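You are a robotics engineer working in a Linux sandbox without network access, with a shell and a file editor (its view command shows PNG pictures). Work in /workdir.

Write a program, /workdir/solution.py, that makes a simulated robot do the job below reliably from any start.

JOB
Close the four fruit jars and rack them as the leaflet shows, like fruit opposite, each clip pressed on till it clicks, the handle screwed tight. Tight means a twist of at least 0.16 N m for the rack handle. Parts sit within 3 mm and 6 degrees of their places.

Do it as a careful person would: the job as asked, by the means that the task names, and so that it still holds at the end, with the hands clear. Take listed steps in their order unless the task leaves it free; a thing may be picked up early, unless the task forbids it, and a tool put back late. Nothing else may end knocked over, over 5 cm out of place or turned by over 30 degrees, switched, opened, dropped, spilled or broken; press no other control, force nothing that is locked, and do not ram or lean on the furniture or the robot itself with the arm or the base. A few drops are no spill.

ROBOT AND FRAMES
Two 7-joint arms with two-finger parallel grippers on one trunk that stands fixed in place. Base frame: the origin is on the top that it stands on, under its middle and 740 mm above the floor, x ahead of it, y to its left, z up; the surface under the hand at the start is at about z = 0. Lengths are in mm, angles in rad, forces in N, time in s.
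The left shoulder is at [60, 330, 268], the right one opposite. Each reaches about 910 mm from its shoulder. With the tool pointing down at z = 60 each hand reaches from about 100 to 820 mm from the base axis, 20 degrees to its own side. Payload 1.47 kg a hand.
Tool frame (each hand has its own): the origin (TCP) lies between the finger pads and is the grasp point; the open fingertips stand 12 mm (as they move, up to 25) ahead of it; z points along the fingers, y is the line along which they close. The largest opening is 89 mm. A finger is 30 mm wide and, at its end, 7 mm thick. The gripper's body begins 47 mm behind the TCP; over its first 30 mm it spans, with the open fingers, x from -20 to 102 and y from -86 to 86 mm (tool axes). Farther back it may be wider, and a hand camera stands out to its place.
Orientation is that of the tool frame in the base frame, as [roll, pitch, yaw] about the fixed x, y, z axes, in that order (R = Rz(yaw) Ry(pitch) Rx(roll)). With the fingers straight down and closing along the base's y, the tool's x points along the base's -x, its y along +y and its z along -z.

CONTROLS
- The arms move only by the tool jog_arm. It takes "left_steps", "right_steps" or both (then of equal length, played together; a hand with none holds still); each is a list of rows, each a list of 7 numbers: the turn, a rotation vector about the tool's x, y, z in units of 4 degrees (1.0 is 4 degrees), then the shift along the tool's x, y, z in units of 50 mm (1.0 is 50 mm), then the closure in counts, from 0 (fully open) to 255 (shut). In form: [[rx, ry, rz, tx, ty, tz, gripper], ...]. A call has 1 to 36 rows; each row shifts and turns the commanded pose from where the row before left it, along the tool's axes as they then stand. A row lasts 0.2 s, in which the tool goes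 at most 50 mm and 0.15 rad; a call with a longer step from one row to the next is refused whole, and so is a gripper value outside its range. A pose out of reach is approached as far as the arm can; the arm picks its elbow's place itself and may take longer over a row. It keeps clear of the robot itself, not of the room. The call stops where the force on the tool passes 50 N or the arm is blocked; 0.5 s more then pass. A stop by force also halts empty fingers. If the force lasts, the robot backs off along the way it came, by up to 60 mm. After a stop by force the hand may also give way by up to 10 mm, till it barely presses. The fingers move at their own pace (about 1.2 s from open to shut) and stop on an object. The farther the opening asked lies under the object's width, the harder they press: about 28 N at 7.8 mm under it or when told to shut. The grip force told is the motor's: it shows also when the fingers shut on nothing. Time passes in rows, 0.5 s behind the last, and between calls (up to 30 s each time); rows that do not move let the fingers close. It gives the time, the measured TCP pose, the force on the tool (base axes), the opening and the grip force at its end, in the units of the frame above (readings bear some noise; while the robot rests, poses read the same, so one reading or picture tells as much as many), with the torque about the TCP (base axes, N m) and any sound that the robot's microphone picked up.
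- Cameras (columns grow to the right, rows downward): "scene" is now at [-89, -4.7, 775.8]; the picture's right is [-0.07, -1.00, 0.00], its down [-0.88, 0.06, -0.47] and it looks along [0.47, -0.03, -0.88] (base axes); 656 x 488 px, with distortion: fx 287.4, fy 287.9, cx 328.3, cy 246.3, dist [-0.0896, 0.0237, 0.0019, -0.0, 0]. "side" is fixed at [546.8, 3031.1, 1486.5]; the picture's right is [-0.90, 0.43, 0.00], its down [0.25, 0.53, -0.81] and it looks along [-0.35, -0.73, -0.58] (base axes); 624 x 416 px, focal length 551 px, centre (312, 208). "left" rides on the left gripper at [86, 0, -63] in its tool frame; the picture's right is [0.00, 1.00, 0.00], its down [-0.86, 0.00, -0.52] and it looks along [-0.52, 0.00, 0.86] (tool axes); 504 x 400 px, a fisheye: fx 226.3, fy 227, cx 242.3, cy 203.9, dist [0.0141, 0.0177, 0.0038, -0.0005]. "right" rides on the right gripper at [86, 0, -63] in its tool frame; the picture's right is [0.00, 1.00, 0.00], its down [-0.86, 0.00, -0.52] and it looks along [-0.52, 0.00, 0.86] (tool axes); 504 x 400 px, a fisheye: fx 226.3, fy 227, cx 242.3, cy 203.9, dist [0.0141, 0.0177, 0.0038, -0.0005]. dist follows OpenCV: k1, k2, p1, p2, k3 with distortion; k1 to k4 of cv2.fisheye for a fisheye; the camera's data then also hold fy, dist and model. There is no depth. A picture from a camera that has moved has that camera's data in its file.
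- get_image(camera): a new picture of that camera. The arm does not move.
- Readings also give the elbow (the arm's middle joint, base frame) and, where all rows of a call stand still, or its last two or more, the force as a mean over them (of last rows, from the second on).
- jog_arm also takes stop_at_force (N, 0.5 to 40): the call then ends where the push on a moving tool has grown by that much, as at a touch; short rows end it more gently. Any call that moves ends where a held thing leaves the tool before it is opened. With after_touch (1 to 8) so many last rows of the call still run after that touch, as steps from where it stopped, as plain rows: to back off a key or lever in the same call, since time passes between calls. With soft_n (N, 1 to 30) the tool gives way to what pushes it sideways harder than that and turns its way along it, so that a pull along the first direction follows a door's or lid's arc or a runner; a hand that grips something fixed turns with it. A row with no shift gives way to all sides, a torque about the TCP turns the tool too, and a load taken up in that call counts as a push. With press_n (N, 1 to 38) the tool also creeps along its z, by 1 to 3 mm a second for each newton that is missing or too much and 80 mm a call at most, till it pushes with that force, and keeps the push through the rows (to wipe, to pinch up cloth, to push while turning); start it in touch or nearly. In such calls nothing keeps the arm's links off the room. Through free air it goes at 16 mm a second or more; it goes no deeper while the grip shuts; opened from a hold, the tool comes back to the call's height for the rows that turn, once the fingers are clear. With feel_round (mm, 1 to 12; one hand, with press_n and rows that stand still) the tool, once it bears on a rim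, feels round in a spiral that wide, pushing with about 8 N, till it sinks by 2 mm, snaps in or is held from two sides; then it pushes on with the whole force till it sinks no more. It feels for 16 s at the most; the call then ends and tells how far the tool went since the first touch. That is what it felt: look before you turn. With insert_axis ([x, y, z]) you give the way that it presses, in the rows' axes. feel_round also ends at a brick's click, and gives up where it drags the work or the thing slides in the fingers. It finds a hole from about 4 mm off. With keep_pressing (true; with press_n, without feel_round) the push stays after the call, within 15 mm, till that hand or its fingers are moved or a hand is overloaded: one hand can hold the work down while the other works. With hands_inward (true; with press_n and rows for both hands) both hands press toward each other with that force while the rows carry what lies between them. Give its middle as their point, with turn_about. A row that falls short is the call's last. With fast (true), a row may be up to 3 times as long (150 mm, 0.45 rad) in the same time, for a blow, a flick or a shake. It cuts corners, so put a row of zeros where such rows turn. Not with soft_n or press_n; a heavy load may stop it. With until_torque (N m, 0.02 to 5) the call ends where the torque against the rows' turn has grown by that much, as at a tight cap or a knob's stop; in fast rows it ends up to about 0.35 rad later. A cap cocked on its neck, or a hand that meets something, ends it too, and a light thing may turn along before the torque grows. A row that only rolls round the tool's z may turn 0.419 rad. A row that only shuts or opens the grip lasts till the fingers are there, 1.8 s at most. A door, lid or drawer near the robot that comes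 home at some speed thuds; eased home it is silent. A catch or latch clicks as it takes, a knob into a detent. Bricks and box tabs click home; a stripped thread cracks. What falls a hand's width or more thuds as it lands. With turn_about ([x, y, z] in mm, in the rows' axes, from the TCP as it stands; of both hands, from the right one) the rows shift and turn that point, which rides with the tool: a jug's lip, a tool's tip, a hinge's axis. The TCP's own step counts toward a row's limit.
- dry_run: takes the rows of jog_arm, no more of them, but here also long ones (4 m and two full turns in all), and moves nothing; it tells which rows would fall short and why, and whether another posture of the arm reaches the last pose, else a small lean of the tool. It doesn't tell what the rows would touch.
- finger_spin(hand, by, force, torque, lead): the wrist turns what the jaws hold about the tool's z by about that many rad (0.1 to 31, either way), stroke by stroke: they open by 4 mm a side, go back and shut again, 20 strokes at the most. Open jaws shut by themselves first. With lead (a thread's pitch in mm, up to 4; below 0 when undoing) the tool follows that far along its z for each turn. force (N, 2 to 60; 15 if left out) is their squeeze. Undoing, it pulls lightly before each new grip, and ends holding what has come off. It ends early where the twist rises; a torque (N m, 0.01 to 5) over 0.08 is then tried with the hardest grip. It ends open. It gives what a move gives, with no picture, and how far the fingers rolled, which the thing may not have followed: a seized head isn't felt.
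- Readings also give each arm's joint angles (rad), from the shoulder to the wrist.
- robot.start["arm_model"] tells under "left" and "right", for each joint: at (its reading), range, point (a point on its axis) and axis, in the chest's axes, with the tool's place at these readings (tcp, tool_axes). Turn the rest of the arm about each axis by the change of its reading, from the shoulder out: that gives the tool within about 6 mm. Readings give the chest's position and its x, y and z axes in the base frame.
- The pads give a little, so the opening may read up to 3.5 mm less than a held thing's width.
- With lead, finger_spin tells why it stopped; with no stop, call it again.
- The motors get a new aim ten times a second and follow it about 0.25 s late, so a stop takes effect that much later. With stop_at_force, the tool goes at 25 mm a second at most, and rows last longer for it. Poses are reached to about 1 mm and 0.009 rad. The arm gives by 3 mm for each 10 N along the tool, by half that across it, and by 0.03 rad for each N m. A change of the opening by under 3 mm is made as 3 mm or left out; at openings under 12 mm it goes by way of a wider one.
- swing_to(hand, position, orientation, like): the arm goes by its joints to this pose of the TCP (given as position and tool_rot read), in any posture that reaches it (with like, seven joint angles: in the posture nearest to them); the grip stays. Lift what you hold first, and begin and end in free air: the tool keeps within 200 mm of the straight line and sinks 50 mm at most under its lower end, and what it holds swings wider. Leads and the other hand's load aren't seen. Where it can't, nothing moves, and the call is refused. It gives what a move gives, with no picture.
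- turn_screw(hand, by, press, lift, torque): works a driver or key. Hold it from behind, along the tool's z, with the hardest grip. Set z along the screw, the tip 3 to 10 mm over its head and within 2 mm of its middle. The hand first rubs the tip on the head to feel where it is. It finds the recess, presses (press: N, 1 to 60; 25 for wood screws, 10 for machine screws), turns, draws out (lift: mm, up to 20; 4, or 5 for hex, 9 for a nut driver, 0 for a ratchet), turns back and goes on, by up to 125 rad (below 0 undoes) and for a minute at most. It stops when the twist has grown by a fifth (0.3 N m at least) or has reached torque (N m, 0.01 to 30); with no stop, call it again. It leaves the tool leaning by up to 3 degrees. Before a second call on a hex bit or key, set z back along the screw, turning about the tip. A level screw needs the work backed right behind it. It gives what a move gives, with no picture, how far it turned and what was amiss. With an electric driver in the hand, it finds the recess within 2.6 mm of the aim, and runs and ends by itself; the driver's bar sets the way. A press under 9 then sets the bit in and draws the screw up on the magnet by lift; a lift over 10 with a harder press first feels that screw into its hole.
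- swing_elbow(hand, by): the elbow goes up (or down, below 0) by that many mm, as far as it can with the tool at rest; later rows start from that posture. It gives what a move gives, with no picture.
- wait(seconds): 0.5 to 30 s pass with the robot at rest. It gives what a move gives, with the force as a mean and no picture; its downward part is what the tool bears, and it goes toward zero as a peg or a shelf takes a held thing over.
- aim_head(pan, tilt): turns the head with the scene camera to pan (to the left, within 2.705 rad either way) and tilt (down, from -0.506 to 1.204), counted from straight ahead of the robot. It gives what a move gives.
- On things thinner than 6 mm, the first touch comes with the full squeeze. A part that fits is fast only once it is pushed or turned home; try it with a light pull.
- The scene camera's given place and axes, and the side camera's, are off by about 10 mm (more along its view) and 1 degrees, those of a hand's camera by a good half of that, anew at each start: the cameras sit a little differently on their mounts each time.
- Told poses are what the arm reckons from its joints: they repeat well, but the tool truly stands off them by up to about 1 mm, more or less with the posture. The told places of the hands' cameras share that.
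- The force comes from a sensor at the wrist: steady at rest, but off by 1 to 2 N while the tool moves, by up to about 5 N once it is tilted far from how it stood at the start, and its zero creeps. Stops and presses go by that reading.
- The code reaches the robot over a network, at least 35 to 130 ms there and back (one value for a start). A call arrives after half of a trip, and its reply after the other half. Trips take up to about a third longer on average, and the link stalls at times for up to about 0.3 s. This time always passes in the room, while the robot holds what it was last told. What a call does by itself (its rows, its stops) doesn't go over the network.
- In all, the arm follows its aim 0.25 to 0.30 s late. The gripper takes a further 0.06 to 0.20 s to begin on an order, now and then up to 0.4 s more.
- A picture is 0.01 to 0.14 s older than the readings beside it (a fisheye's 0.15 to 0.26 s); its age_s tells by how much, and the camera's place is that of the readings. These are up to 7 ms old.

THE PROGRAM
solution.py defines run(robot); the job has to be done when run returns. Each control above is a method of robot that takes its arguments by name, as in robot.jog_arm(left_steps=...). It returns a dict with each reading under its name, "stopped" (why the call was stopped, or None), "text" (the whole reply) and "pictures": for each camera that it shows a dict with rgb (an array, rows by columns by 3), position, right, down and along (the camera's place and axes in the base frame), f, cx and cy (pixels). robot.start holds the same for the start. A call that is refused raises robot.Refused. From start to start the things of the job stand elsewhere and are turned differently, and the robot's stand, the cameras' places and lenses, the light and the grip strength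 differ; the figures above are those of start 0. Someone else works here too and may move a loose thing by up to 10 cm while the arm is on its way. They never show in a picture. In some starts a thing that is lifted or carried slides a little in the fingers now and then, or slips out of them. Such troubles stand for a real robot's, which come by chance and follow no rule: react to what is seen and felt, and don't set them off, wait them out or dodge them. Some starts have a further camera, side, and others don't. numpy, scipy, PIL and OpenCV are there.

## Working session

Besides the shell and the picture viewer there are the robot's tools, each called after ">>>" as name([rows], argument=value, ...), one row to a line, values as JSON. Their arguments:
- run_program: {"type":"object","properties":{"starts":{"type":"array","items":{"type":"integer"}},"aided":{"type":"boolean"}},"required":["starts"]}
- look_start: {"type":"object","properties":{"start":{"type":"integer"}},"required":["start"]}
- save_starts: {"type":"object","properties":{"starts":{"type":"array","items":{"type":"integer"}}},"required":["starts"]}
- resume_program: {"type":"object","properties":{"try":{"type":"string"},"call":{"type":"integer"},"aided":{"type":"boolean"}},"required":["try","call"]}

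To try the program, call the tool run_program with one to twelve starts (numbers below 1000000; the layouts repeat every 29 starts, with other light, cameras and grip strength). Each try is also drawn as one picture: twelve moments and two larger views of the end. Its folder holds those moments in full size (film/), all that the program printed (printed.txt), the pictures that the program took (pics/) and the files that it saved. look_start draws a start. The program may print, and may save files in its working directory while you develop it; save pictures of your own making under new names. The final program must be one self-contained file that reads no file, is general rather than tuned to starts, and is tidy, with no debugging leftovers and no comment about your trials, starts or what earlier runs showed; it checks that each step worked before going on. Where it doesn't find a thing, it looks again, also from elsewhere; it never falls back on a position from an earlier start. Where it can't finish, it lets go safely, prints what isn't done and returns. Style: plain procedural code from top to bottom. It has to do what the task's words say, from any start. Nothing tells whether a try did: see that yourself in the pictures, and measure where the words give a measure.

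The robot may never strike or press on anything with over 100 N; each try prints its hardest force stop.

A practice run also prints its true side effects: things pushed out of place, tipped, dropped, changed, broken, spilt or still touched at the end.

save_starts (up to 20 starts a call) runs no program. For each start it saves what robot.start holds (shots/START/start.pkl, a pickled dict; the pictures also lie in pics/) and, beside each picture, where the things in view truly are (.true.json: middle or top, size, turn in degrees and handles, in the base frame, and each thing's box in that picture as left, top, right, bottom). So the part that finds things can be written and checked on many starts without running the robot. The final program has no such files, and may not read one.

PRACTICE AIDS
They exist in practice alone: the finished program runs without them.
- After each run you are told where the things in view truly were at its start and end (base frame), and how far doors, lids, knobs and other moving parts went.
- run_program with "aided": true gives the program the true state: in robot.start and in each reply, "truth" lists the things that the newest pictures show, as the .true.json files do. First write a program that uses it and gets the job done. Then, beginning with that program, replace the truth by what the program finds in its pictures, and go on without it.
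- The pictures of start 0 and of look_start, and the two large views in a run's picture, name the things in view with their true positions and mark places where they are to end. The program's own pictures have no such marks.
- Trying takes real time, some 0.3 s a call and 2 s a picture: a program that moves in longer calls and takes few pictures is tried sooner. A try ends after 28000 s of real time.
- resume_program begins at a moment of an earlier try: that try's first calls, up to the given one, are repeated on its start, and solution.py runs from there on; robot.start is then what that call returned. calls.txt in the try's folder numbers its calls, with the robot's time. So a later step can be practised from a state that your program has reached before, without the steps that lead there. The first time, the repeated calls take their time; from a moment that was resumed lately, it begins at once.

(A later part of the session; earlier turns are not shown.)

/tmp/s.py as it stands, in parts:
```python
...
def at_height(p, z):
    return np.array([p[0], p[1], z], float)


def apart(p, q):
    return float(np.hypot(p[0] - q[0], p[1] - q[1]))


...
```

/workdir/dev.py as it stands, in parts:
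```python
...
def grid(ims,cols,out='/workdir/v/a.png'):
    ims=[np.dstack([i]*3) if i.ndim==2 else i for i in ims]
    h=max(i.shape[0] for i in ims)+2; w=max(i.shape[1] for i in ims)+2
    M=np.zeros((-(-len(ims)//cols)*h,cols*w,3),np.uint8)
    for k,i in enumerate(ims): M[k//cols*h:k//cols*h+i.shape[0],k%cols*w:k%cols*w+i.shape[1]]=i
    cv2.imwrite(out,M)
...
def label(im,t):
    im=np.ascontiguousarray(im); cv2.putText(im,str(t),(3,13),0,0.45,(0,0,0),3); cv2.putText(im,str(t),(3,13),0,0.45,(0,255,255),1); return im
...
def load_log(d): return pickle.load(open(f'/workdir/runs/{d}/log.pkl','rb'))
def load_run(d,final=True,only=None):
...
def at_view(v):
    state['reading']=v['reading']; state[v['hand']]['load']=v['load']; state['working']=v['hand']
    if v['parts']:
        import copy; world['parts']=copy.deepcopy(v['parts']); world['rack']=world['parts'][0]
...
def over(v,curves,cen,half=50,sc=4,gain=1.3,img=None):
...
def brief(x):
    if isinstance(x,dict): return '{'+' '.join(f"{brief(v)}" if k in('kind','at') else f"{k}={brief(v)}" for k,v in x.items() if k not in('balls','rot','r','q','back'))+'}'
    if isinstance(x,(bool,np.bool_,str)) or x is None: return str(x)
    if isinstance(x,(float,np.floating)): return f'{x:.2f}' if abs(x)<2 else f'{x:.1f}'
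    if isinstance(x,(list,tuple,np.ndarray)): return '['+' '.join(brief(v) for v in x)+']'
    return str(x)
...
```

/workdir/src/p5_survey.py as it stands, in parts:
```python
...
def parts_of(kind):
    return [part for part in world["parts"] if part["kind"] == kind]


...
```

>>> run_program(starts=[126,131,109,110,111,112,113,114,115,116,117,118], aided=true)

```text
start 126: the program ran to its end; ended at 2028 s after 1378 calls; force stops 0; side effects: none; picture: runs/041_start126/film.png
truly, at the start (base frame, mm): preserving rack middle [389.0, -290.0, 15.0], turned -90.0 degrees; cherry jar middle [215.0, -314.0, 35.0], turned 105.0 degrees; rubber ring middle [309.0, -480.0, 18.0], turned -90.0 degrees; glass lid middle [355.0, 93.0, 7.0], turned 93.0 degrees; yellow plum jar middle [403.0, -117.0, 35.0], turned -88.0 degrees; rubber ring middle [309.0, -570.0, 18.0], turned -90.0 degrees; glass lid middle [465.0, 98.0, 7.0], turned -139.0 degrees; cherry jar middle [314.0, -115.0, 35.0], turned 152.0 degrees; rubber ring middle [399.0, -480.0, 18.0], turned -90.0 degrees; glass lid middle [483.0, -105.0, 7.0], turned 95.0 degrees; yellow plum jar middle [393.0, -22.0, 35.0], turned -172.0 degrees; rubber ring middle [399.0, -570.0, 18.0], turned -90.0 degrees; glass lid middle [164.0, -200.0, 7.0], turned -1.0 degrees; spring clip middle [588.0, -583.0, 8.0], turned -29.0 degrees; spring clip middle [188.0, -418.0, 8.0], turned -49.0 degrees; spring clip middle [511.0, -287.0, 8.0], turned -90.0 degrees
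truly, at the end (base frame, mm): preserving rack middle [389.0, -290.0, 15.0], turned -90.0 degrees; cherry jar middle [346.0, -335.0, 43.0], turned 128.0 degrees; rubber ring middle [345.0, -248.0, 70.0], turned -60.0 degrees; glass lid middle [345.0, -247.0, 78.0], turned 43.0 degrees; yellow plum jar middle [380.0, -82.0, 35.0], turned 53.0 degrees; rubber ring middle [381.0, -82.0, 62.0], turned -19.0 degrees; glass lid middle [432.0, -246.0, 78.0], turned -164.0 degrees; cherry jar middle [432.0, -246.0, 43.0], turned 64.0 degrees; rubber ring middle [432.0, -246.0, 70.0], turned -82.0 degrees; glass lid middle [347.0, -335.0, 78.0], turned 80.0 degrees; yellow plum jar middle [345.0, -247.0, 43.0], turned 97.0 degrees; rubber ring middle [346.0, -334.0, 70.0], turned -64.0 degrees; glass lid middle [381.0, -82.0, 70.0], turned 41.0 degrees; spring clip middle [345.0, -247.0, 79.0], turned 91.0 degrees; spring clip middle [262.0, -74.0, 21.0], turned -106.0 degrees; spring clip middle [510.0, -286.0, 21.0], turned -6.0 degrees
Starting a step over: the clip has slipped out of the fingers.
Starting a step over: the ring has slipped out of the fingers.
Starting a step over: the ring has slipped out of the fingers.
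Starting a step over: the clip has slipped out of the fingers.
Starting a step over: the clip has slipped out of the fingers.
Starting a step over: the clip has slipped out of the fingers.
Starting a step over: no clip is to be seen.
Starting a step over: the cherry has slipped out of the fingers.
Starting a step over: no cherry is to be seen.
Starting a step over: no hand can take the cherry.
Starting a step over: no hand can take the cherry.
Starting a step over: no hand can take the cherry.
Starting a step over: no hand can take the cherry.
Starting a step over: no hand can take the cherry.
Starting a step over: no hand can take the cherry.
Starting a step over: no hand can take the cherry.
Starting a step over: no hand can take the cherry.
Not done: 2 of the jars not in place.
Not done: 2 of the rings not in place.
Not done: 2 of the lids not in place.
Not done: 2 of the clips not in place.
Not done: the handle not screwed tight.

start 131: the program ran to its end; ended at 1983 s after 1299 calls; force stops 0; side effects: none; picture: runs/041_start131/film.png
truly, at the start (base frame, mm): preserving rack middle [341.0, -201.0, 15.0], turned -86.0 degrees; cherry jar middle [298.0, -44.0, 35.0], turned -76.0 degrees; rubber ring middle [216.0, -385.0, 18.0], turned -83.0 degrees; glass lid middle [306.0, 165.0, 7.0], turned 61.0 degrees; yellow plum jar middle [402.0, 165.0, 35.0], turned 144.0 degrees; rubber ring middle [227.0, -474.0, 18.0], turned -83.0 degrees; glass lid middle [207.0, 219.0, 7.0], turned 96.0 degrees; cherry jar middle [186.0, 58.0, 35.0], turned -64.0 degrees; rubber ring middle [305.0, -374.0, 18.0], turned -83.0 degrees; glass lid middle [425.0, -20.0, 7.0], turned -55.0 degrees; yellow plum jar middle [135.0, -229.0, 35.0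], turned 147.0 degrees; rubber ring middle [316.0, -463.0, 18.0], turned -83.0 degrees; glass lid middle [289.0, 56.0, 7.0], turned -160.0 degrees; spring clip middle [541.0, -449.0, 8.0], turned -93.0 degrees; spring clip middle [391.0, -602.0, 8.0], turned -14.0 degrees; spring clip middle [496.0, -556.0, 8.0], turned -53.0 degrees
truly, at the end (base frame, mm): preserving rack middle [342.0, -200.0, 15.0], turned -87.0 degrees; cherry jar middle [384.0, -153.0, 43.0], turned -103.0 degrees; rubber ring middle [296.0, -158.0, 70.0], turned -68.0 degrees; glass lid middle [296.0, -159.0, 78.0], turned 34.0 degrees; yellow plum jar middle [296.0, -158.0, 43.0], turned -141.0 degrees; rubber ring middle [390.0, -242.0, 70.0], turned 86.0 degrees; glass lid middle [385.0, -153.0, 78.0], turned 50.0 degrees; cherry jar middle [302.0, -248.0, 43.0], turned 174.0 degrees; rubber ring middle [385.0, -153.0, 70.0], turned -49.0 degrees; glass lid middle [390.0, -243.0, 78.0], turned -62.0 degrees; yellow plum jar middle [389.0, -242.0, 43.0], turned 180.0 degrees; rubber ring middle [302.0, -247.0, 70.0], turned -44.0 degrees; glass lid middle [302.0, -248.0, 78.0], turned 134.0 degrees; spring clip middle [296.0, -158.0, 79.0], turned -86.0 degrees; spring clip middle [302.0, -248.0, 79.0], turned 94.0 degrees; spring clip middle [389.0, -242.0, 79.0], turned -87.0 degrees
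Starting a step over: the cherry has slipped out of the fingers.
Starting a step over: the ring has slipped out of the fingers.
Starting a step over: the ring isn't between the fingers.
Starting a step over: the ring has slipped out of the fingers.
Starting a step over: the ring sits askew in the fingers.
Starting a step over: the clip has slipped out of the fingers.
Starting a step over: the clip has slipped out of the fingers.
Starting a step over: the clip has slipped out of the fingers.
Starting a step over: the clip doesn't let the fingers down.
Starting a step over: no hand can take the clip.
Starting a step over: the clip doesn't let the fingers down.
Starting a step over: the handle has slipped out of the fingers.

start 109: the program ran to its end; ended at 2742 s after 1898 calls; force stops 0; side effects: canning lid3 broken; picture: runs/041_start109/film.png
truly, at the start (base frame, mm): preserving rack middle [418.0, -64.0, 15.0], turned 6.0 degrees; cherry jar middle [194.0, 347.0, 35.0], turned -77.0 degrees; rubber ring middle [218.0, -268.0, 18.0], turned -77.0 degrees; glass lid middle [287.0, 265.0, 7.0], turned 31.0 degrees; yellow plum jar middle [129.0, 144.0, 35.0], turned -143.0 degrees; rubber ring middle [239.0, -355.0, 18.0], turned -77.0 degrees; glass lid middle [486.0, 320.0, 7.0], turned 174.0 degrees; cherry jar middle [295.0, 105.0, 35.0], turned -99.0 degrees; rubber ring middle [305.0, -247.0, 18.0], turned -77.0 degrees; glass lid middle [384.0, 126.0, 7.0], turned 112.0 degrees; yellow plum jar middle [210.0, 12.0, 35.0], turned 12.0 degrees; rubber ring middle [326.0, -334.0, 18.0], turned -77.0 degrees; glass lid middle [485.0, 110.0, 7.0], turned 174.0 degrees; spring clip middle [260.0, -111.0, 8.0], turned 4.0 degrees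; spring clip middle [463.0, -464.0, 8.0], turned 90.0 degrees; spring clip middle [356.0, -495.0, 8.0], turned 108.0 degrees
truly, at the end (base frame, mm): preserving rack middle [418.0, -63.0, 15.0], turned 6.0 degrees; cherry jar middle [457.0, -15.0, 43.0], turned -141.0 degrees; rubber ring middle [370.0, -25.0, 70.0], turned -63.0 degrees; glass lid middle [371.0, -25.0, 78.0], turned 6.0 degrees; yellow plum jar middle [371.0, -25.0, 43.0], turned -107.0 degrees; rubber ring middle [416.0, -65.0, 10.0], turned 87.0 degrees; glass lid middle [457.0, -16.0, 78.0], turned 133.0 degrees; cherry jar middle [378.0, -112.0, 43.0], turned -168.0 degrees; rubber ring middle [457.0, -15.0, 70.0], turned -65.0 degrees; glass lid middle [378.0, -112.0, 78.0], turned 162.0 degrees; yellow plum jar middle [466.0, -102.0, 43.0], turned 100.0 degrees; rubber ring middle [378.0, -112.0, 70.0], turned -45.0 degrees; glass lid middle [-8952.0, 12753.0, -60740.0], turned 158.0 degrees; spring clip middle [457.0, -15.0, 79.0], turned -84.0 degrees; spring clip middle [491.0, -472.0, 21.0], turned -9.0 degrees; spring clip middle [371.0, -25.0, 79.0], turned -83.0 degrees
Starting a step over: the ring has slipped out of the fingers.
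Starting a step over: the clip has slipped out of the fingers.
Starting a step over: the clip has slipped out of the fingers.
Starting a step over: the clip isn't between the fingers.
Starting a step over: no clip is to be seen.
Starting a step over: the plum has slipped out of the fingers.
Starting a step over: no ring is to be seen.
Starting a step over: no ring is to be seen.
Starting a step over: no ring is to be seen.
Starting a step over: no ring is to be seen.
Starting a step over: no ring is to be seen.
Starting a step over: no ring is to be seen.
Starting a step over: no ring is to be seen.
Starting a step over: no ring is to be seen.
Starting a step over: no ring is to be seen.
Not done: 1 of the rings not in place.
Not done: 1 of the lids not in place.
Not done: 2 of the clips not in place.
Not done: the handle not screwed tight.

start 110: the program ran to its end; ended at 3022 s after 2065 calls; force stops 0; side effects: none; picture: runs/041_start110/film.png
truly, at the start (base frame, mm): preserving rack middle [392.0, -293.0, 15.0], turned -86.0 degrees; cherry jar middle [297.0, -105.0, 35.0], turned 152.0 degrees; rubber ring middle [238.0, -524.0, 18.0], turned -63.0 degrees; glass lid middle [143.0, -70.0, 7.0], turned -133.0 degrees; yellow plum jar middle [216.0, -267.0, 35.0], turned -64.0 degrees; rubber ring middle [279.0, -605.0, 18.0], turned -63.0 degrees; glass lid middle [495.0, 89.0, 7.0], turned -86.0 degrees; cherry jar middle [407.0, -44.0, 35.0], turned -108.0 degrees; rubber ring middle [319.0, -484.0, 18.0], turned -63.0 degrees; glass lid middle [417.0, -127.0, 7.0], turned -85.0 degrees; yellow plum jar middle [248.0, 170.0, 35.0], turned -121.0 degrees; rubber ring middle [359.0, -564.0, 18.0], turned -63.0 degrees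; glass lid middle [311.0, 48.0, 7.0], turned -49.0 degrees; spring clip middle [485.0, -472.0, 8.0], turned -86.0 degrees; spring clip middle [479.0, -567.0, 8.0], turned -117.0 degrees; spring clip middle [494.0, -662.0, 8.0], turned 6.0 degrees
truly, at the end (base frame, mm): preserving rack middle [393.0, -292.0, 15.0], turned -86.0 degrees; cherry jar middle [435.0, -245.0, 43.0], turned -11.0 degrees; rubber ring middle [347.0, -251.0, 70.0], turned 33.0 degrees; glass lid middle [352.0, -341.0, 78.0], turned 161.0 degrees; yellow plum jar middle [442.0, -333.0, 43.0], turned -33.0 degrees; rubber ring middle [435.0, -245.0, 70.0], turned -95.0 degrees; glass lid middle [435.0, -245.0, 78.0], turned -112.0 degrees; cherry jar middle [353.0, -340.0, 43.0], turned -115.0 degrees; rubber ring middle [353.0, -340.0, 70.0], turned 12.0 degrees; glass lid middle [443.0, -333.0, 78.0], turned -149.0 degrees; yellow plum jar middle [347.0, -251.0, 43.0], turned -151.0 degrees; rubber ring middle [443.0, -333.0, 70.0], turned 104.0 degrees; glass lid middle [348.0, -252.0, 78.0], turned -97.0 degrees; spring clip middle [435.0, -245.0, 79.0], turned 95.0 degrees; spring clip middle [347.0, -251.0, 79.0], turned 94.0 degrees; spring clip middle [442.0, -333.0, 79.0], turned 95.0 degrees
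Starting a step over: the ring has slipped out of the fingers.
Starting a step over: the cherry has slipped out of the fingers.
Starting a step over: no ring is to be seen.
Starting a step over: the ring has slipped out of the fingers.
Starting a step over: the clip doesn't let the fingers down.
Starting a step over: the clip doesn't let the fingers down.
Starting a step over: the clip has slipped out of the fingers.
Starting a step over: the clip has slipped out of the fingers.
Starting a step over: the clip has slipped out of the fingers.
Starting a step over: the clip has slipped out of the fingers.
Starting a step over: the handle has slipped out of the fingers.
Starting a step over: the handle won't go down into its place.
Starting a step over: the handle has slipped out of the fingers.
solution.py:1631: RuntimeWarning: invalid value encountered in scalar divide
  p = tip - approach * (tip_reach(size) + max(0, floor - lowest) / -approach[2])
Starting a step over: the handle isn't where it was.

start 111: the program ran to its end; ended at 2211 s after 1526 calls; force stops 0; side effects: none; picture: runs/041_start111/film.png
truly, at the start (base frame, mm): preserving rack middle [395.0, -223.0, 15.0], turned -88.0 degrees; cherry jar middle [107.0, -21.0, 35.0], turned -2.0 degrees; rubber ring middle [298.0, -476.0, 18.0], turned -99.0 degrees; glass lid middle [284.0, 174.0, 7.0], turned -3.0 degrees; yellow plum jar middle [232.0, -222.0, 35.0], turned -149.0 degrees; rubber ring middle [283.0, -564.0, 18.0], turned -99.0 degrees; glass lid middle [476.0, 157.0, 7.0], turned 126.0 degrees; cherry jar middle [333.0, 73.0, 35.0], turned -128.0 degrees; rubber ring middle [387.0, -490.0, 18.0], turned -99.0 degrees; glass lid middle [286.0, -46.0, 7.0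], turned 110.0 degrees; yellow plum jar middle [447.0, 41.0, 35.0], turned 166.0 degrees; rubber ring middle [372.0, -579.0, 18.0], turned -99.0 degrees; glass lid middle [184.0, -133.0, 7.0], turned -3.0 degrees; spring clip middle [486.0, -432.0, 21.0], turned 6.0 degrees; spring clip middle [586.0, -626.0, 8.0], turned 154.0 degrees; spring clip middle [614.0, -522.0, 8.0], turned 150.0 degrees
truly, at the end (base frame, mm): preserving rack middle [395.0, -223.0, 15.0], turned -88.0 degrees; cherry jar middle [353.0, -269.0, 43.0], turned -71.0 degrees; rubber ring middle [439.0, -176.0, 70.0], turned -71.0 degrees; glass lid middle [440.0, -176.0, 78.0], turned -51.0 degrees; yellow plum jar middle [442.0, -265.0, 43.0], turned 174.0 degrees; rubber ring middle [353.0, -269.0, 70.0], turned -7.0 degrees; glass lid middle [352.0, -180.0, 78.0], turned 97.0 degrees; cherry jar middle [439.0, -177.0, 43.0], turned -154.0 degrees; rubber ring middle [351.0, -179.0, 70.0], turned -21.0 degrees; glass lid middle [352.0, -269.0, 78.0], turned 65.0 degrees; yellow plum jar middle [351.0, -180.0, 43.0], turned 158.0 degrees; rubber ring middle [442.0, -264.0, 70.0], turned -76.0 degrees; glass lid middle [442.0, -264.0, 78.0], turned -98.0 degrees; spring clip middle [439.0, -177.0, 79.0], turned -87.0 degrees; spring clip middle [353.0, -269.0, 79.0], turned 93.0 degrees; spring clip middle [442.0, -265.0, 79.0], turned 92.0 degrees
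Starting a step over: the ring has slipped out of the fingers.
Starting a step over: the ring has slipped out of the fingers.
Starting a step over: the clip has slipped out of the fingers.
Starting a step over: the clip has slipped out of the fingers.
Starting a step over: the clip has slipped out of the fingers.
Starting a step over: the clip has slipped out of the fingers.
Starting a step over: the clip isn't between the fingers.
Starting a step over: no clip is to be seen.
Starting a step over: the clip isn't between the fingers.
Starting a step over: the handle has slipped out of the fingers.
Starting a step over: the handle has slipped out of the fingers.
Starting a step over: zero-size array to reduction operation minimum which has no identity.
Starting a step over: zero-size array to reduction operation minimum which has no identity.
Starting a step over: zero-size array to reduction operation minimum which has no identity.
Starting a step over: zero-size array to reduction operation minimum which has no identity.
Starting a step over: zero-size array to reduction operation minimum which has no identity.
Starting a step over: zero-size array to reduction operation minimum which has no identity.
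Starting a step over: zero-size array to reduction operation minimum which has no identity.
Not done: the handle not screwed tight.

start 112: the program ran to its end; ended at 3303 s after 2134 calls; force stops 0; side effects: none; picture: runs/041_start112/film.png
truly, at the start (base frame, mm): preserving rack middle [407.0, -273.0, 15.0], turned -93.0 degrees; cherry jar middle [173.0, -229.0, 35.0], turned 77.0 degrees; rubber ring middle [279.0, -490.0, 18.0], turned -97.0 degrees; glass lid middle [236.0, -101.0, 7.0], turned -2.0 degrees; yellow plum jar middle [232.0, -335.0, 35.0], turned 84.0 degrees; rubber ring middle [267.0, -579.0, 18.0], turned -97.0 degrees; glass lid middle [459.0, 95.0, 7.0], turned -12.0 degrees; cherry jar middle [190.0, 19.0, 35.0], turned 170.0 degrees; rubber ring middle [368.0, -501.0, 18.0], turned -97.0 degrees; glass lid middle [463.0, -111.0, 7.0], turned 21.0 degrees; yellow plum jar middle [317.0, 60.0, 35.0], turned -97.0 degrees; rubber ring middle [356.0, -591.0, 18.0], turned -97.0 degrees; glass lid middle [373.0, -83.0, 7.0], turned -117.0 degrees; spring clip middle [640.0, -673.0, 8.0], turned 20.0 degrees; spring clip middle [474.0, -474.0, 8.0], turned 26.0 degrees; spring clip middle [550.0, -607.0, 8.0], turned 168.0 degrees
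truly, at the end (base frame, mm): 
Starting a step over: the ring has slipped out of the fingers.
Starting a step over: the ring doesn't let the fingers down.
Starting a step over: the ring has slipped out of the fingers.
Starting a step over: the ring has slipped out of the fingers.
Starting a step over: the lid isn't between the fingers.
Starting a step over: the clip has slipped out of the fingers.
Starting a step over: no clip is to be seen.
Starting a step over: no clip is to be seen.
Starting a step over: no clip is to be seen.
Starting a step over: no clip is to be seen.
Starting a step over: no clip is to be seen.
Starting a step over: no clip is to be seen.
Starting a step over: no clip is to be seen.
Starting a step over: no clip is to be seen.
Starting a step over: no clip is to be seen.
Starting a step over: no clip is to be seen.
Not done: 1 of the clips not in place.
Not done: the handle not screwed tight.

start 113: the program ran to its end; ended at 2103 s after 1346 calls; force stops 0; side effects: none; picture: runs/041_start113/film.png
truly, at the start (base frame, mm): preserving rack middle [332.0, -60.0, 15.0], turned 0.0 degrees; cherry jar middle [164.0, 57.0, 35.0], turned 5.0 degrees; rubber ring middle [259.0, -230.0, 18.0], turned -90.0 degrees; glass lid middle [287.0, 244.0, 7.0], turned 178.0 degrees; yellow plum jar middle [290.0, 93.0, 35.0], turned -81.0 degrees; rubber ring middle [259.0, -320.0, 18.0], turned -90.0 degrees; glass lid middle [422.0, 375.0, 7.0], turned 13.0 degrees; cherry jar middle [197.0, 407.0, 35.0], turned 155.0 degrees; rubber ring middle [349.0, -230.0, 18.0], turned -90.0 degrees; glass lid middle [451.0, 146.0, 7.0], turned -94.0 degrees; yellow plum jar middle [201.0, 216.0, 35.0], turned 160.0 degrees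; rubber ring middle [349.0, -320.0, 18.0], turned -90.0 degrees; glass lid middle [402.0, 236.0, 7.0], turned -90.0 degrees; spring clip middle [480.0, -422.0, 8.0], turned 46.0 degrees; spring clip middle [450.0, -297.0, 8.0], turned 66.0 degrees; spring clip middle [177.0, -97.0, 8.0], turned 147.0 degrees
truly, at the end (base frame, mm): preserving rack middle [332.0, -60.0, 15.0], turned 0.0 degrees; cherry jar middle [289.0, -103.0, 43.0], turned 35.0 degrees; rubber ring middle [375.0, -16.0, 70.0], turned -55.0 degrees; glass lid middle [289.0, -17.0, 78.0], turned 107.0 degrees; yellow plum jar middle [376.0, -104.0, 43.0], turned -52.0 degrees; rubber ring middle [376.0, -104.0, 70.0], turned -79.0 degrees; glass lid middle [375.0, -16.0, 78.0], turned -38.0 degrees; cherry jar middle [375.0, -16.0, 43.0], turned -120.0 degrees; rubber ring middle [289.0, -17.0, 70.0], turned -61.0 degrees; glass lid middle [376.0, -104.0, 78.0], turned -65.0 degrees; yellow plum jar middle [289.0, -17.0, 43.0], turned -99.0 degrees; rubber ring middle [289.0, -103.0, 70.0], turned 64.0 degrees; glass lid middle [289.0, -103.0, 78.0], turned -141.0 degrees; spring clip middle [376.0, -104.0, 79.0], turned 90.0 degrees; spring clip middle [289.0, -17.0, 79.0], turned 90.0 degrees; spring clip middle [375.0, -16.0, 79.0], turned -90.0 degrees
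Starting a step over: the plum has slipped out of the fingers.
Starting a step over: the plum isn't where it was.
Starting a step over: the ring has slipped out of the fingers.
Starting a step over: the ring has slipped out of the fingers.
Starting a step over: the clip has slipped out of the fingers.
Starting a step over: the clip has slipped out of the fingers.
Starting a step over: the clip has slipped out of the fingers.
Starting a step over: the clip has slipped out of the fingers.
Starting a step over: the handle has slipped out of the fingers.
Starting a step over: the handle has slipped out of the fingers.

start 114: the program ran to its end; ended at 2872 s after 1960 calls; force stops 0; side effects: none; picture: runs/041_start114/film.png
truly, at the start (base frame, mm): preserving rack middle [371.0, -103.0, 15.0], turned -92.0 degrees; cherry jar middle [157.0, 145.0, 35.0], turned 179.0 degrees; rubber ring middle [309.0, -280.0, 18.0], turned -90.0 degrees; glass lid middle [350.0, 197.0, 7.0], turned 19.0 degrees; yellow plum jar middle [155.0, -75.0, 35.0], turned -21.0 degrees; rubber ring middle [309.0, -370.0, 18.0], turned -90.0 degrees; glass lid middle [439.0, 264.0, 7.0], turned 73.0 degrees; cherry jar middle [193.0, 13.0, 35.0], turned -78.0 degrees; rubber ring middle [399.0, -280.0, 18.0], turned -90.0 degrees; glass lid middle [333.0, 80.0, 7.0], turned 171.0 degrees; yellow plum jar middle [223.0, 246.0, 35.0], turned -50.0 degrees; rubber ring middle [399.0, -370.0, 18.0], turned -90.0 degrees; glass lid middle [425.0, 102.0, 7.0], turned 25.0 degrees; spring clip middle [146.0, -198.0, 8.0], turned 32.0 degrees; spring clip middle [492.0, -271.0, 8.0], turned 15.0 degrees; spring clip middle [519.0, -166.0, 8.0], turned 115.0 degrees
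truly, at the end (base frame, mm): 
Starting a step over: the plum doesn't let the fingers down.
Starting a step over: the plum has slipped out of the fingers.
Starting a step over: the plum isn't where it was.
Starting a step over: the clip has slipped out of the fingers.
Starting a step over: the clip doesn't let the fingers down.
Starting a step over: the clip doesn't let the fingers down.
Starting a step over: the clip doesn't let the fingers down.
Starting a step over: the clip has slipped out of the fingers.
Starting a step over: the clip has slipped out of the fingers.
Starting a step over: no clip is to be seen.
Starting a step over: no clip is to be seen.
Starting a step over: no clip is to be seen.
Starting a step over: no clip is to be seen.
Starting a step over: no clip is to be seen.
Starting a step over: no clip is to be seen.
Starting a step over: no clip is to be seen.
Starting a step over: no clip is to be seen.
Starting a step over: no clip is to be seen.
Starting a step over: no clip is to be seen.
Not done: 2 of the clips not in place.
Not done: the handle not screwed tight.

start 115: the program ran to its end; ended at 2949 s after 2013 calls; force stops 0; side effects: none; picture: runs/041_start115/film.png
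truly, at the start (base frame, mm): preserving rack middle [368.0, -31.0, 15.0], turned -95.0 degrees; cherry jar middle [179.0, -12.0, 35.0], turned -153.0 degrees; rubber ring middle [174.0, -243.0, 18.0], turned -75.0 degrees; glass lid middle [176.0, 337.0, 7.0], turned 156.0 degrees; yellow plum jar middle [284.0, 266.0, 35.0], turned 118.0 degrees; rubber ring middle [198.0, -330.0, 18.0], turned -75.0 degrees; glass lid middle [387.0, 325.0, 7.0], turned 171.0 degrees; cherry jar middle [125.0, 80.0, 35.0], turned 10.0 degrees; rubber ring middle [261.0, -219.0, 18.0], turned -75.0 degrees; glass lid middle [325.0, 142.0, 7.0], turned 20.0 degrees; yellow plum jar middle [22.0, 160.0, 35.0], turned 69.0 degrees; rubber ring middle [285.0, -306.0, 18.0], turned -75.0 degrees; glass lid middle [453.0, 201.0, 7.0], turned -100.0 degrees; spring clip middle [531.0, -421.0, 8.0], turned -147.0 degrees; spring clip middle [552.0, -325.0, 8.0], turned 176.0 degrees; spring clip middle [424.0, -274.0, 8.0], turned -129.0 degrees
truly, at the end (base frame, mm): 
Starting a step over: the plum has slipped out of the fingers.
Starting a step over: the plum isn't where it was.
Starting a step over: the ring has slipped out of the fingers.
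Starting a step over: the clip has slipped out of the fingers.
Starting a step over: the clip has slipped out of the fingers.
Starting a step over: the clip has slipped out of the fingers.
Starting a step over: no clip is to be seen.
Starting a step over: no clip is to be seen.
Starting a step over: no clip is to be seen.
Starting a step over: no clip is to be seen.
Starting a step over: no clip is to be seen.
Starting a step over: no clip is to be seen.
Starting a step over: no clip is to be seen.
Starting a step over: no clip is to be seen.
Starting a step over: no clip is to be seen.
Starting a step over: no clip is to be seen.
Not done: 1 of the clips not in place.
Not done: the handle not screwed tight.

start 116: the program ran to its end; ended at 7081 s after 5610 calls; force stops 0; side effects: none; picture: runs/041_start116/film.png
truly, at the start (base frame, mm): preserving rack middle [414.0, -76.0, 15.0], turned -93.0 degrees; cherry jar middle [229.0, -4.0, 35.0], turned 7.0 degrees; rubber ring middle [319.0, -286.0, 18.0], turned -89.0 degrees; glass lid middle [245.0, 129.0, 7.0], turned 82.0 degrees; yellow plum jar middle [141.0, -62.0, 35.0], turned -44.0 degrees; rubber ring middle [321.0, -376.0, 18.0], turned -89.0 degrees; glass lid middle [281.0, 316.0, 7.0], turned -94.0 degrees; cherry jar middle [424.0, 327.0, 35.0], turned -137.0 degrees; rubber ring middle [409.0, -284.0, 18.0], turned -89.0 degrees; glass lid middle [368.0, 116.0, 7.0], turned 90.0 degrees; yellow plum jar middle [147.0, 145.0, 35.0], turned 39.0 degrees; rubber ring middle [411.0, -374.0, 18.0], turned -89.0 degrees; glass lid middle [390.0, 220.0, 7.0], turned -173.0 degrees; spring clip middle [598.0, -358.0, 8.0], turned 96.0 degrees; spring clip middle [504.0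, -257.0, 8.0], turned -68.0 degrees; spring clip middle [426.0, -494.0, 8.0], turned -141.0 degrees
truly, at the end (base frame, mm): preserving rack middle [415.0, -76.0, 15.0], turned -92.0 degrees; cherry jar middle [370.0, -117.0, 43.0], turned -85.0 degrees; rubber ring middle [374.0, -29.0, 70.0], turned -58.0 degrees; glass lid middle [371.0, -118.0, 78.0], turned 11.0 degrees; yellow plum jar middle [458.0, -121.0, 43.0], turned 97.0 degrees; rubber ring middle [458.0, -122.0, 70.0], turned -47.0 degrees; glass lid middle [462.0, -33.0, 78.0], turned -127.0 degrees; cherry jar middle [462.0, -33.0, 43.0], turned -168.0 degrees; rubber ring middle [462.0, -33.0, 70.0], turned -59.0 degrees; glass lid middle [526.0, -81.0, 12.0], turned 112.0 degrees; yellow plum jar middle [374.0, -29.0, 43.0], turned 87.0 degrees; rubber ring middle [371.0, -118.0, 70.0], turned 42.0 degrees; glass lid middle [374.0, -29.0, 78.0], turned 175.0 degrees; spring clip middle [462.0, -33.0, 79.0], turned -93.0 degrees; spring clip middle [370.0, -117.0, 79.0], turned 88.0 degrees; spring clip middle [458.0, -121.0, 79.0], turned -93.0 degrees
won't go down into its place.
Starting a step over: the lid won't go down into its place.
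Starting a step over: the lid won't go down into its place.
Starting a step over: the lid won't go down into its place.
Starting a step over: the lid won't go down into its place.
Starting a step over: the lid won't go down into its place.
Starting a step over: the lid won't go down into its place.
Starting a step over: the lid won't go down into its place.
Starting a step over: the lid won't go down into its place.
Starting a step over: the lid won't go down into its place.
Starting a step over: the lid won't go down into its place.
Starting a step over: the lid won't go down into its place.
Starting a step over: the lid won't go down into its place.
Starting a step over: the lid won't go down into its place.
Starting a step over: the lid won't go down into its place.
Starting a step over: the lid won't go down into its place.
Starting a step over: the lid won't go down into its place.
Starting a step over: the lid won't go down into its place.
Starting a step over: the lid won't go down into its place.
Starting a step over: the lid won't go down into its place.
Starting a step over: the lid won't go down into its place.
Starting a step over: the lid won't go down into its place.
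Starting a step over: the clip has slipped out of the fingers.
Starting a step over: the clip has slipped out of the fingers.
Starting a step over: the clip has slipped out of the fingers.
Starting a step over: the clip isn't where it was.
Starting a step over: the clip won't go over the lid.
Starting a step over: the clip finds nothing to rest on.
Starting a step over: the clip finds nothing to rest on.
Starting a step over: the handle isn't where it was.
Starting a step over: the handle has slipped out of the fingers.
Starting a step over: zero-size array to reduction operation minimum which has no identity.
Starting a step over: zero-size array to reduction operation minimum which has no identity.
Starting a step over: zero-size array to reduction operation minimum which has no identity.
Starting a step over: zero-size array to reduction operation minimum which has no identity.
Starting a step over: zero-size array to reduction operation minimum which has no identity.
Starting a step over: zero-size array to reduction operation minimum which has no identity.
Starting a step over: zero-size array to reduction operation minimum which has no identity.
Not done: the handle not screwed tight.

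start 117: the program ran to its end; ended at 2353 s after 1602 calls; force stops 0; side effects: none; picture: runs/041_start117/film.png
truly, at the start (base frame, mm): preserving rack middle [361.0, -37.0, 15.0], turned -82.0 degrees; cherry jar middle [240.0, 125.0, 35.0], turned -94.0 degrees; rubber ring middle [175.0, -244.0, 18.0], turned -80.0 degrees; glass lid middle [176.0, 347.0, 7.0], turned -111.0 degrees; yellow plum jar middle [327.0, 132.0, 35.0], turned -77.0 degrees; rubber ring middle [190.0, -332.0, 18.0], turned -80.0 degrees; glass lid middle [351.0, 324.0, 7.0], turned -176.0 degrees; cherry jar middle [164.0, 231.0, 35.0], turned -59.0 degrees; rubber ring middle [264.0, -228.0, 18.0], turned -80.0 degrees; glass lid middle [422.0, 137.0, 7.0], turned -83.0 degrees; yellow plum jar middle [347.0, 243.0, 35.0], turned -78.0 degrees; rubber ring middle [279.0, -317.0, 18.0], turned -80.0 degrees; glass lid middle [444.0, 235.0, 7.0], turned -116.0 degrees; spring clip middle [138.0, -42.0, 8.0], turned 104.0 degrees; spring clip middle [529.0, -387.0, 8.0], turned -21.0 degrees; spring clip middle [431.0, -261.0, 8.0], turned -166.0 degrees
truly, at the end (base frame, mm): preserving rack middle [361.0, -37.0, 15.0], turned -82.0 degrees; cherry jar middle [323.0, -87.0, 43.0], turned 164.0 degrees; rubber ring middle [313.0, 1.0, 70.0], turned -59.0 degrees; glass lid middle [396.0, 13.0, 78.0], turned -154.0 degrees; yellow plum jar middle [409.0, -75.0, 43.0], turned -104.0 degrees; rubber ring middle [409.0, -75.0, 70.0], turned -69.0 degrees; glass lid middle [312.0, 1.0, 78.0], turned 103.0 degrees; cherry jar middle [397.0, 13.0, 43.0], turned -41.0 degrees; rubber ring middle [397.0, 13.0, 70.0], turned -38.0 degrees; glass lid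 middle [409.0, -74.0, 78.0], turned -86.0 degrees; yellow plum jar middle [312.0, 1.0, 43.0], turned -139.0 degrees; rubber ring middle [323.0, -87.0, 70.0], turned -65.0 degrees; glass lid middle [323.0, -87.0, 78.0], turned -138.0 degrees; spring clip middle [92.0, -28.0, 8.0], turned 165.0 degrees; spring clip middle [312.0, 1.0, 79.0], turned -82.0 degrees; spring clip middle [397.0, 13.0, 79.0], turned -81.0 degrees
Starting a step over: the clip has slipped out of the fingers.
Starting a step over: the clip isn't where it was.
Starting a step over: the clip has slipped out of the fingers.
Starting a step over: the clip has slipped out of the fingers.
Starting a step over: no clip is to be seen.
Starting a step over: no clip is to be seen.
Starting a step over: no clip is to be seen.
Starting a step over: no hand can take the clip.
Starting a step over: no hand can take the clip.
Starting a step over: the clip isn't where it was.
Starting a step over: no clip is to be seen.
Starting a step over: no clip is to be seen.
Starting a step over: no clip is to be seen.
Starting a step over: no clip is to be seen.
Not done: 1 of the clips not in place.
Not done: the handle not screwed tight.

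start 118: the program ran to its end; ended at 2130 s after 1401 calls; force stops 1, the hardest at 50 N; side effects: none; picture: runs/041_start118/film.png
truly, at the start (base frame, mm): preserving rack middle [389.0, -290.0, 15.0], turned -90.0 degrees; cherry jar middle [155.0, 44.0, 35.0], turned 98.0 degrees; rubber ring middle [270.0, -475.0, 18.0], turned -92.0 degrees; glass lid middle [260.0, 124.0, 7.0], turned 128.0 degrees; yellow plum jar middle [469.0, -99.0, 35.0], turned -155.0 degrees; rubber ring middle [268.0, -565.0, 18.0], turned -92.0 degrees; glass lid middle [235.0, -90.0, 7.0], turned -126.0 degrees; cherry jar middle [381.0, -30.0, 35.0], turned 178.0 degrees; rubber ring middle [360.0, -477.0, 18.0], turned -92.0 degrees; glass lid middle [194.0, -265.0, 7.0], turned 65.0 degrees; yellow plum jar middle [457.0, 119.0, 35.0], turned -24.0 degrees; rubber ring middle [358.0, -567.0, 18.0], turned -92.0 degrees; glass lid middle [482.0, -5.0, 7.0], turned -47.0 degrees; spring clip middle [511.0, -377.0, 8.0], turned -101.0 degrees; spring clip middle [206.0, -369.0, 8.0], turned -151.0 degrees; spring clip middle [459.0, -507.0, 8.0], turned 93.0 degrees
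truly, at the end (base frame, mm): preserving rack middle [389.0, -290.0, 15.0], turned -90.0 degrees; cherry jar middle [434.0, -247.0, 43.0], turned 25.0 degrees; rubber ring middle [434.0, -248.0, 70.0], turned -36.0 degrees; glass lid middle [434.0, -248.0, 78.0], turned 74.0 degrees; yellow plum jar middle [433.0, -335.0, 43.0], turned 134.0 degrees; rubber ring middle [345.0, -336.0, 70.0], turned -116.0 degrees; glass lid middle [344.0, -336.0, 78.0], turned -174.0 degrees; cherry jar middle [345.0, -336.0, 43.0], turned 84.0 degrees; rubber ring middle [345.0, -248.0, 70.0], turned -38.0 degrees; glass lid middle [434.0, -335.0, 78.0], turned 115.0 degrees; yellow plum jar middle [345.0, -248.0, 43.0], turned 6.0 degrees; rubber ring middle [434.0, -336.0, 70.0], turned -60.0 degrees; glass lid middle [346.0, -248.0, 78.0], turned -76.0 degrees; spring clip middle [345.0, -248.0, 79.0], turned 91.0 degrees; spring clip middle [434.0, -247.0, 79.0], turned -89.0 degrees; spring clip middle [433.0, -335.0, 79.0], turned -89.0 degrees
Starting a step over: the ring has slipped out of the fingers.
Starting a step over: the ring has slipped out of the fingers.
Starting a step over: the ring has slipped out of the fingers.
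Starting a step over: the lid has slipped out of the fingers.
Starting a step over: the clip has slipped out of the fingers.
Starting a step over: the clip has slipped out of the fingers.
Starting a step over: the clip has slipped out of the fingers.
Starting a step over: the handle has slipped out of the fingers.
```

```bash
cd /workdir
cat > t73.py <<'E'
exec(open('dev.py').read())
import re
# views after clip drops that were not found again
CASES=[]
for d in sorted(os.path.basename(x) for x in glob.glob('runs/04[01]_*')):
    tr=open(f'runs/{d}/trace.txt').read().splitlines()
    for i,l in enumerate(tr):
        if 'RETRY the clip has slipped' in l:
            nxt=[x for x in tr[i:] if ' search_near ' in x][:1]
            if not nxt: continue
            m=re.match(r'(\d+) v(\d+) search_near \(\[([^\]]*)\]',nxt[0]); n=int(m[2]); at=np.array(m[3].split(),float)
            cl=[np.array(x.split(),float) for x in re.findall(r'\{clip \[([^\]]*)\]',nxt[0])]
            L=load_log(d); before=[p['at'] for p in L['log'][n-1]['parts'] if p['kind']=='clip']
            if len(cl)<=len(before): CASES.append((d,n,at))
pickle.dump(CASES,open('v/cases.pkl','wb'))
ims=[]
for d,n,at in CASES:
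    V=load_run(d,True,lambda k,e:n-3<=k<n and 'search_near' in e['tag'])
    if not V: print(d,n,'no views'); continue
    at_view(V[-1]); known=[p['at'] for p in parts_of('clip')]
    T=[t for v in V for t in v['truth'] if t['name']=='spring clip' and t['centre'][2]<70 and all(apart(t['centre'],k)>25 for k in known)]
    print(d,n,len(V),brief(at),[(t['centre'],t['yaw'],t['tilt']) for t in T[:1]])
    c=T[0]['centre'] if T else at_height(at,10)
    ims.append(label(over(V[0],[],c,half=60 if T else 150,sc=2.2 if T else 0.88,gain=1.1),f'{d[4:]} {n}'))
grid(ims,4)
E
python t73.py
```

```text
040_start105 85 3 [342.1 -44.9 144.3] []
041_start109 77 3 [425.6 -239.2 82.4] []
041_start109 81 3 [489.1 -456.1 76.8] [([491.0, -472.0, 21.0], -9.0, 180)]
041_start111 100 3 [309.3 -14.7 93.5] []
041_start112 101 3 [266.6 64.3 156.3] []
041_start114 100 3 [516.5 -231.5 196.7] [([459.0, -177.0, 21.0], 47.0, 180)]
041_start114 104 3 [158.7 -164.2 95.4] []
041_start115 87 3 [546.7 -348.6 136.2] [([523.0, -363.0, 21.0], 125.0, 180)]
041_start117 76 3 [107.2 -32.4 103.0] [([92.0, -28.0, 8.0], 165.0, 90)]
041_start118 112 3 [375.0 -109.6 182.2] [([352.0, 78.0, 8.0], -98.0, 90)]
041_start126 36 3 [494.2 -286.6 111.5] [([510.0, -286.0, 21.0], -6.0, 180)]
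041_start126 95 3 [239.1 -81.3 99.8] [([262.0, -74.0, 21.0], -107.0, 180)]
```

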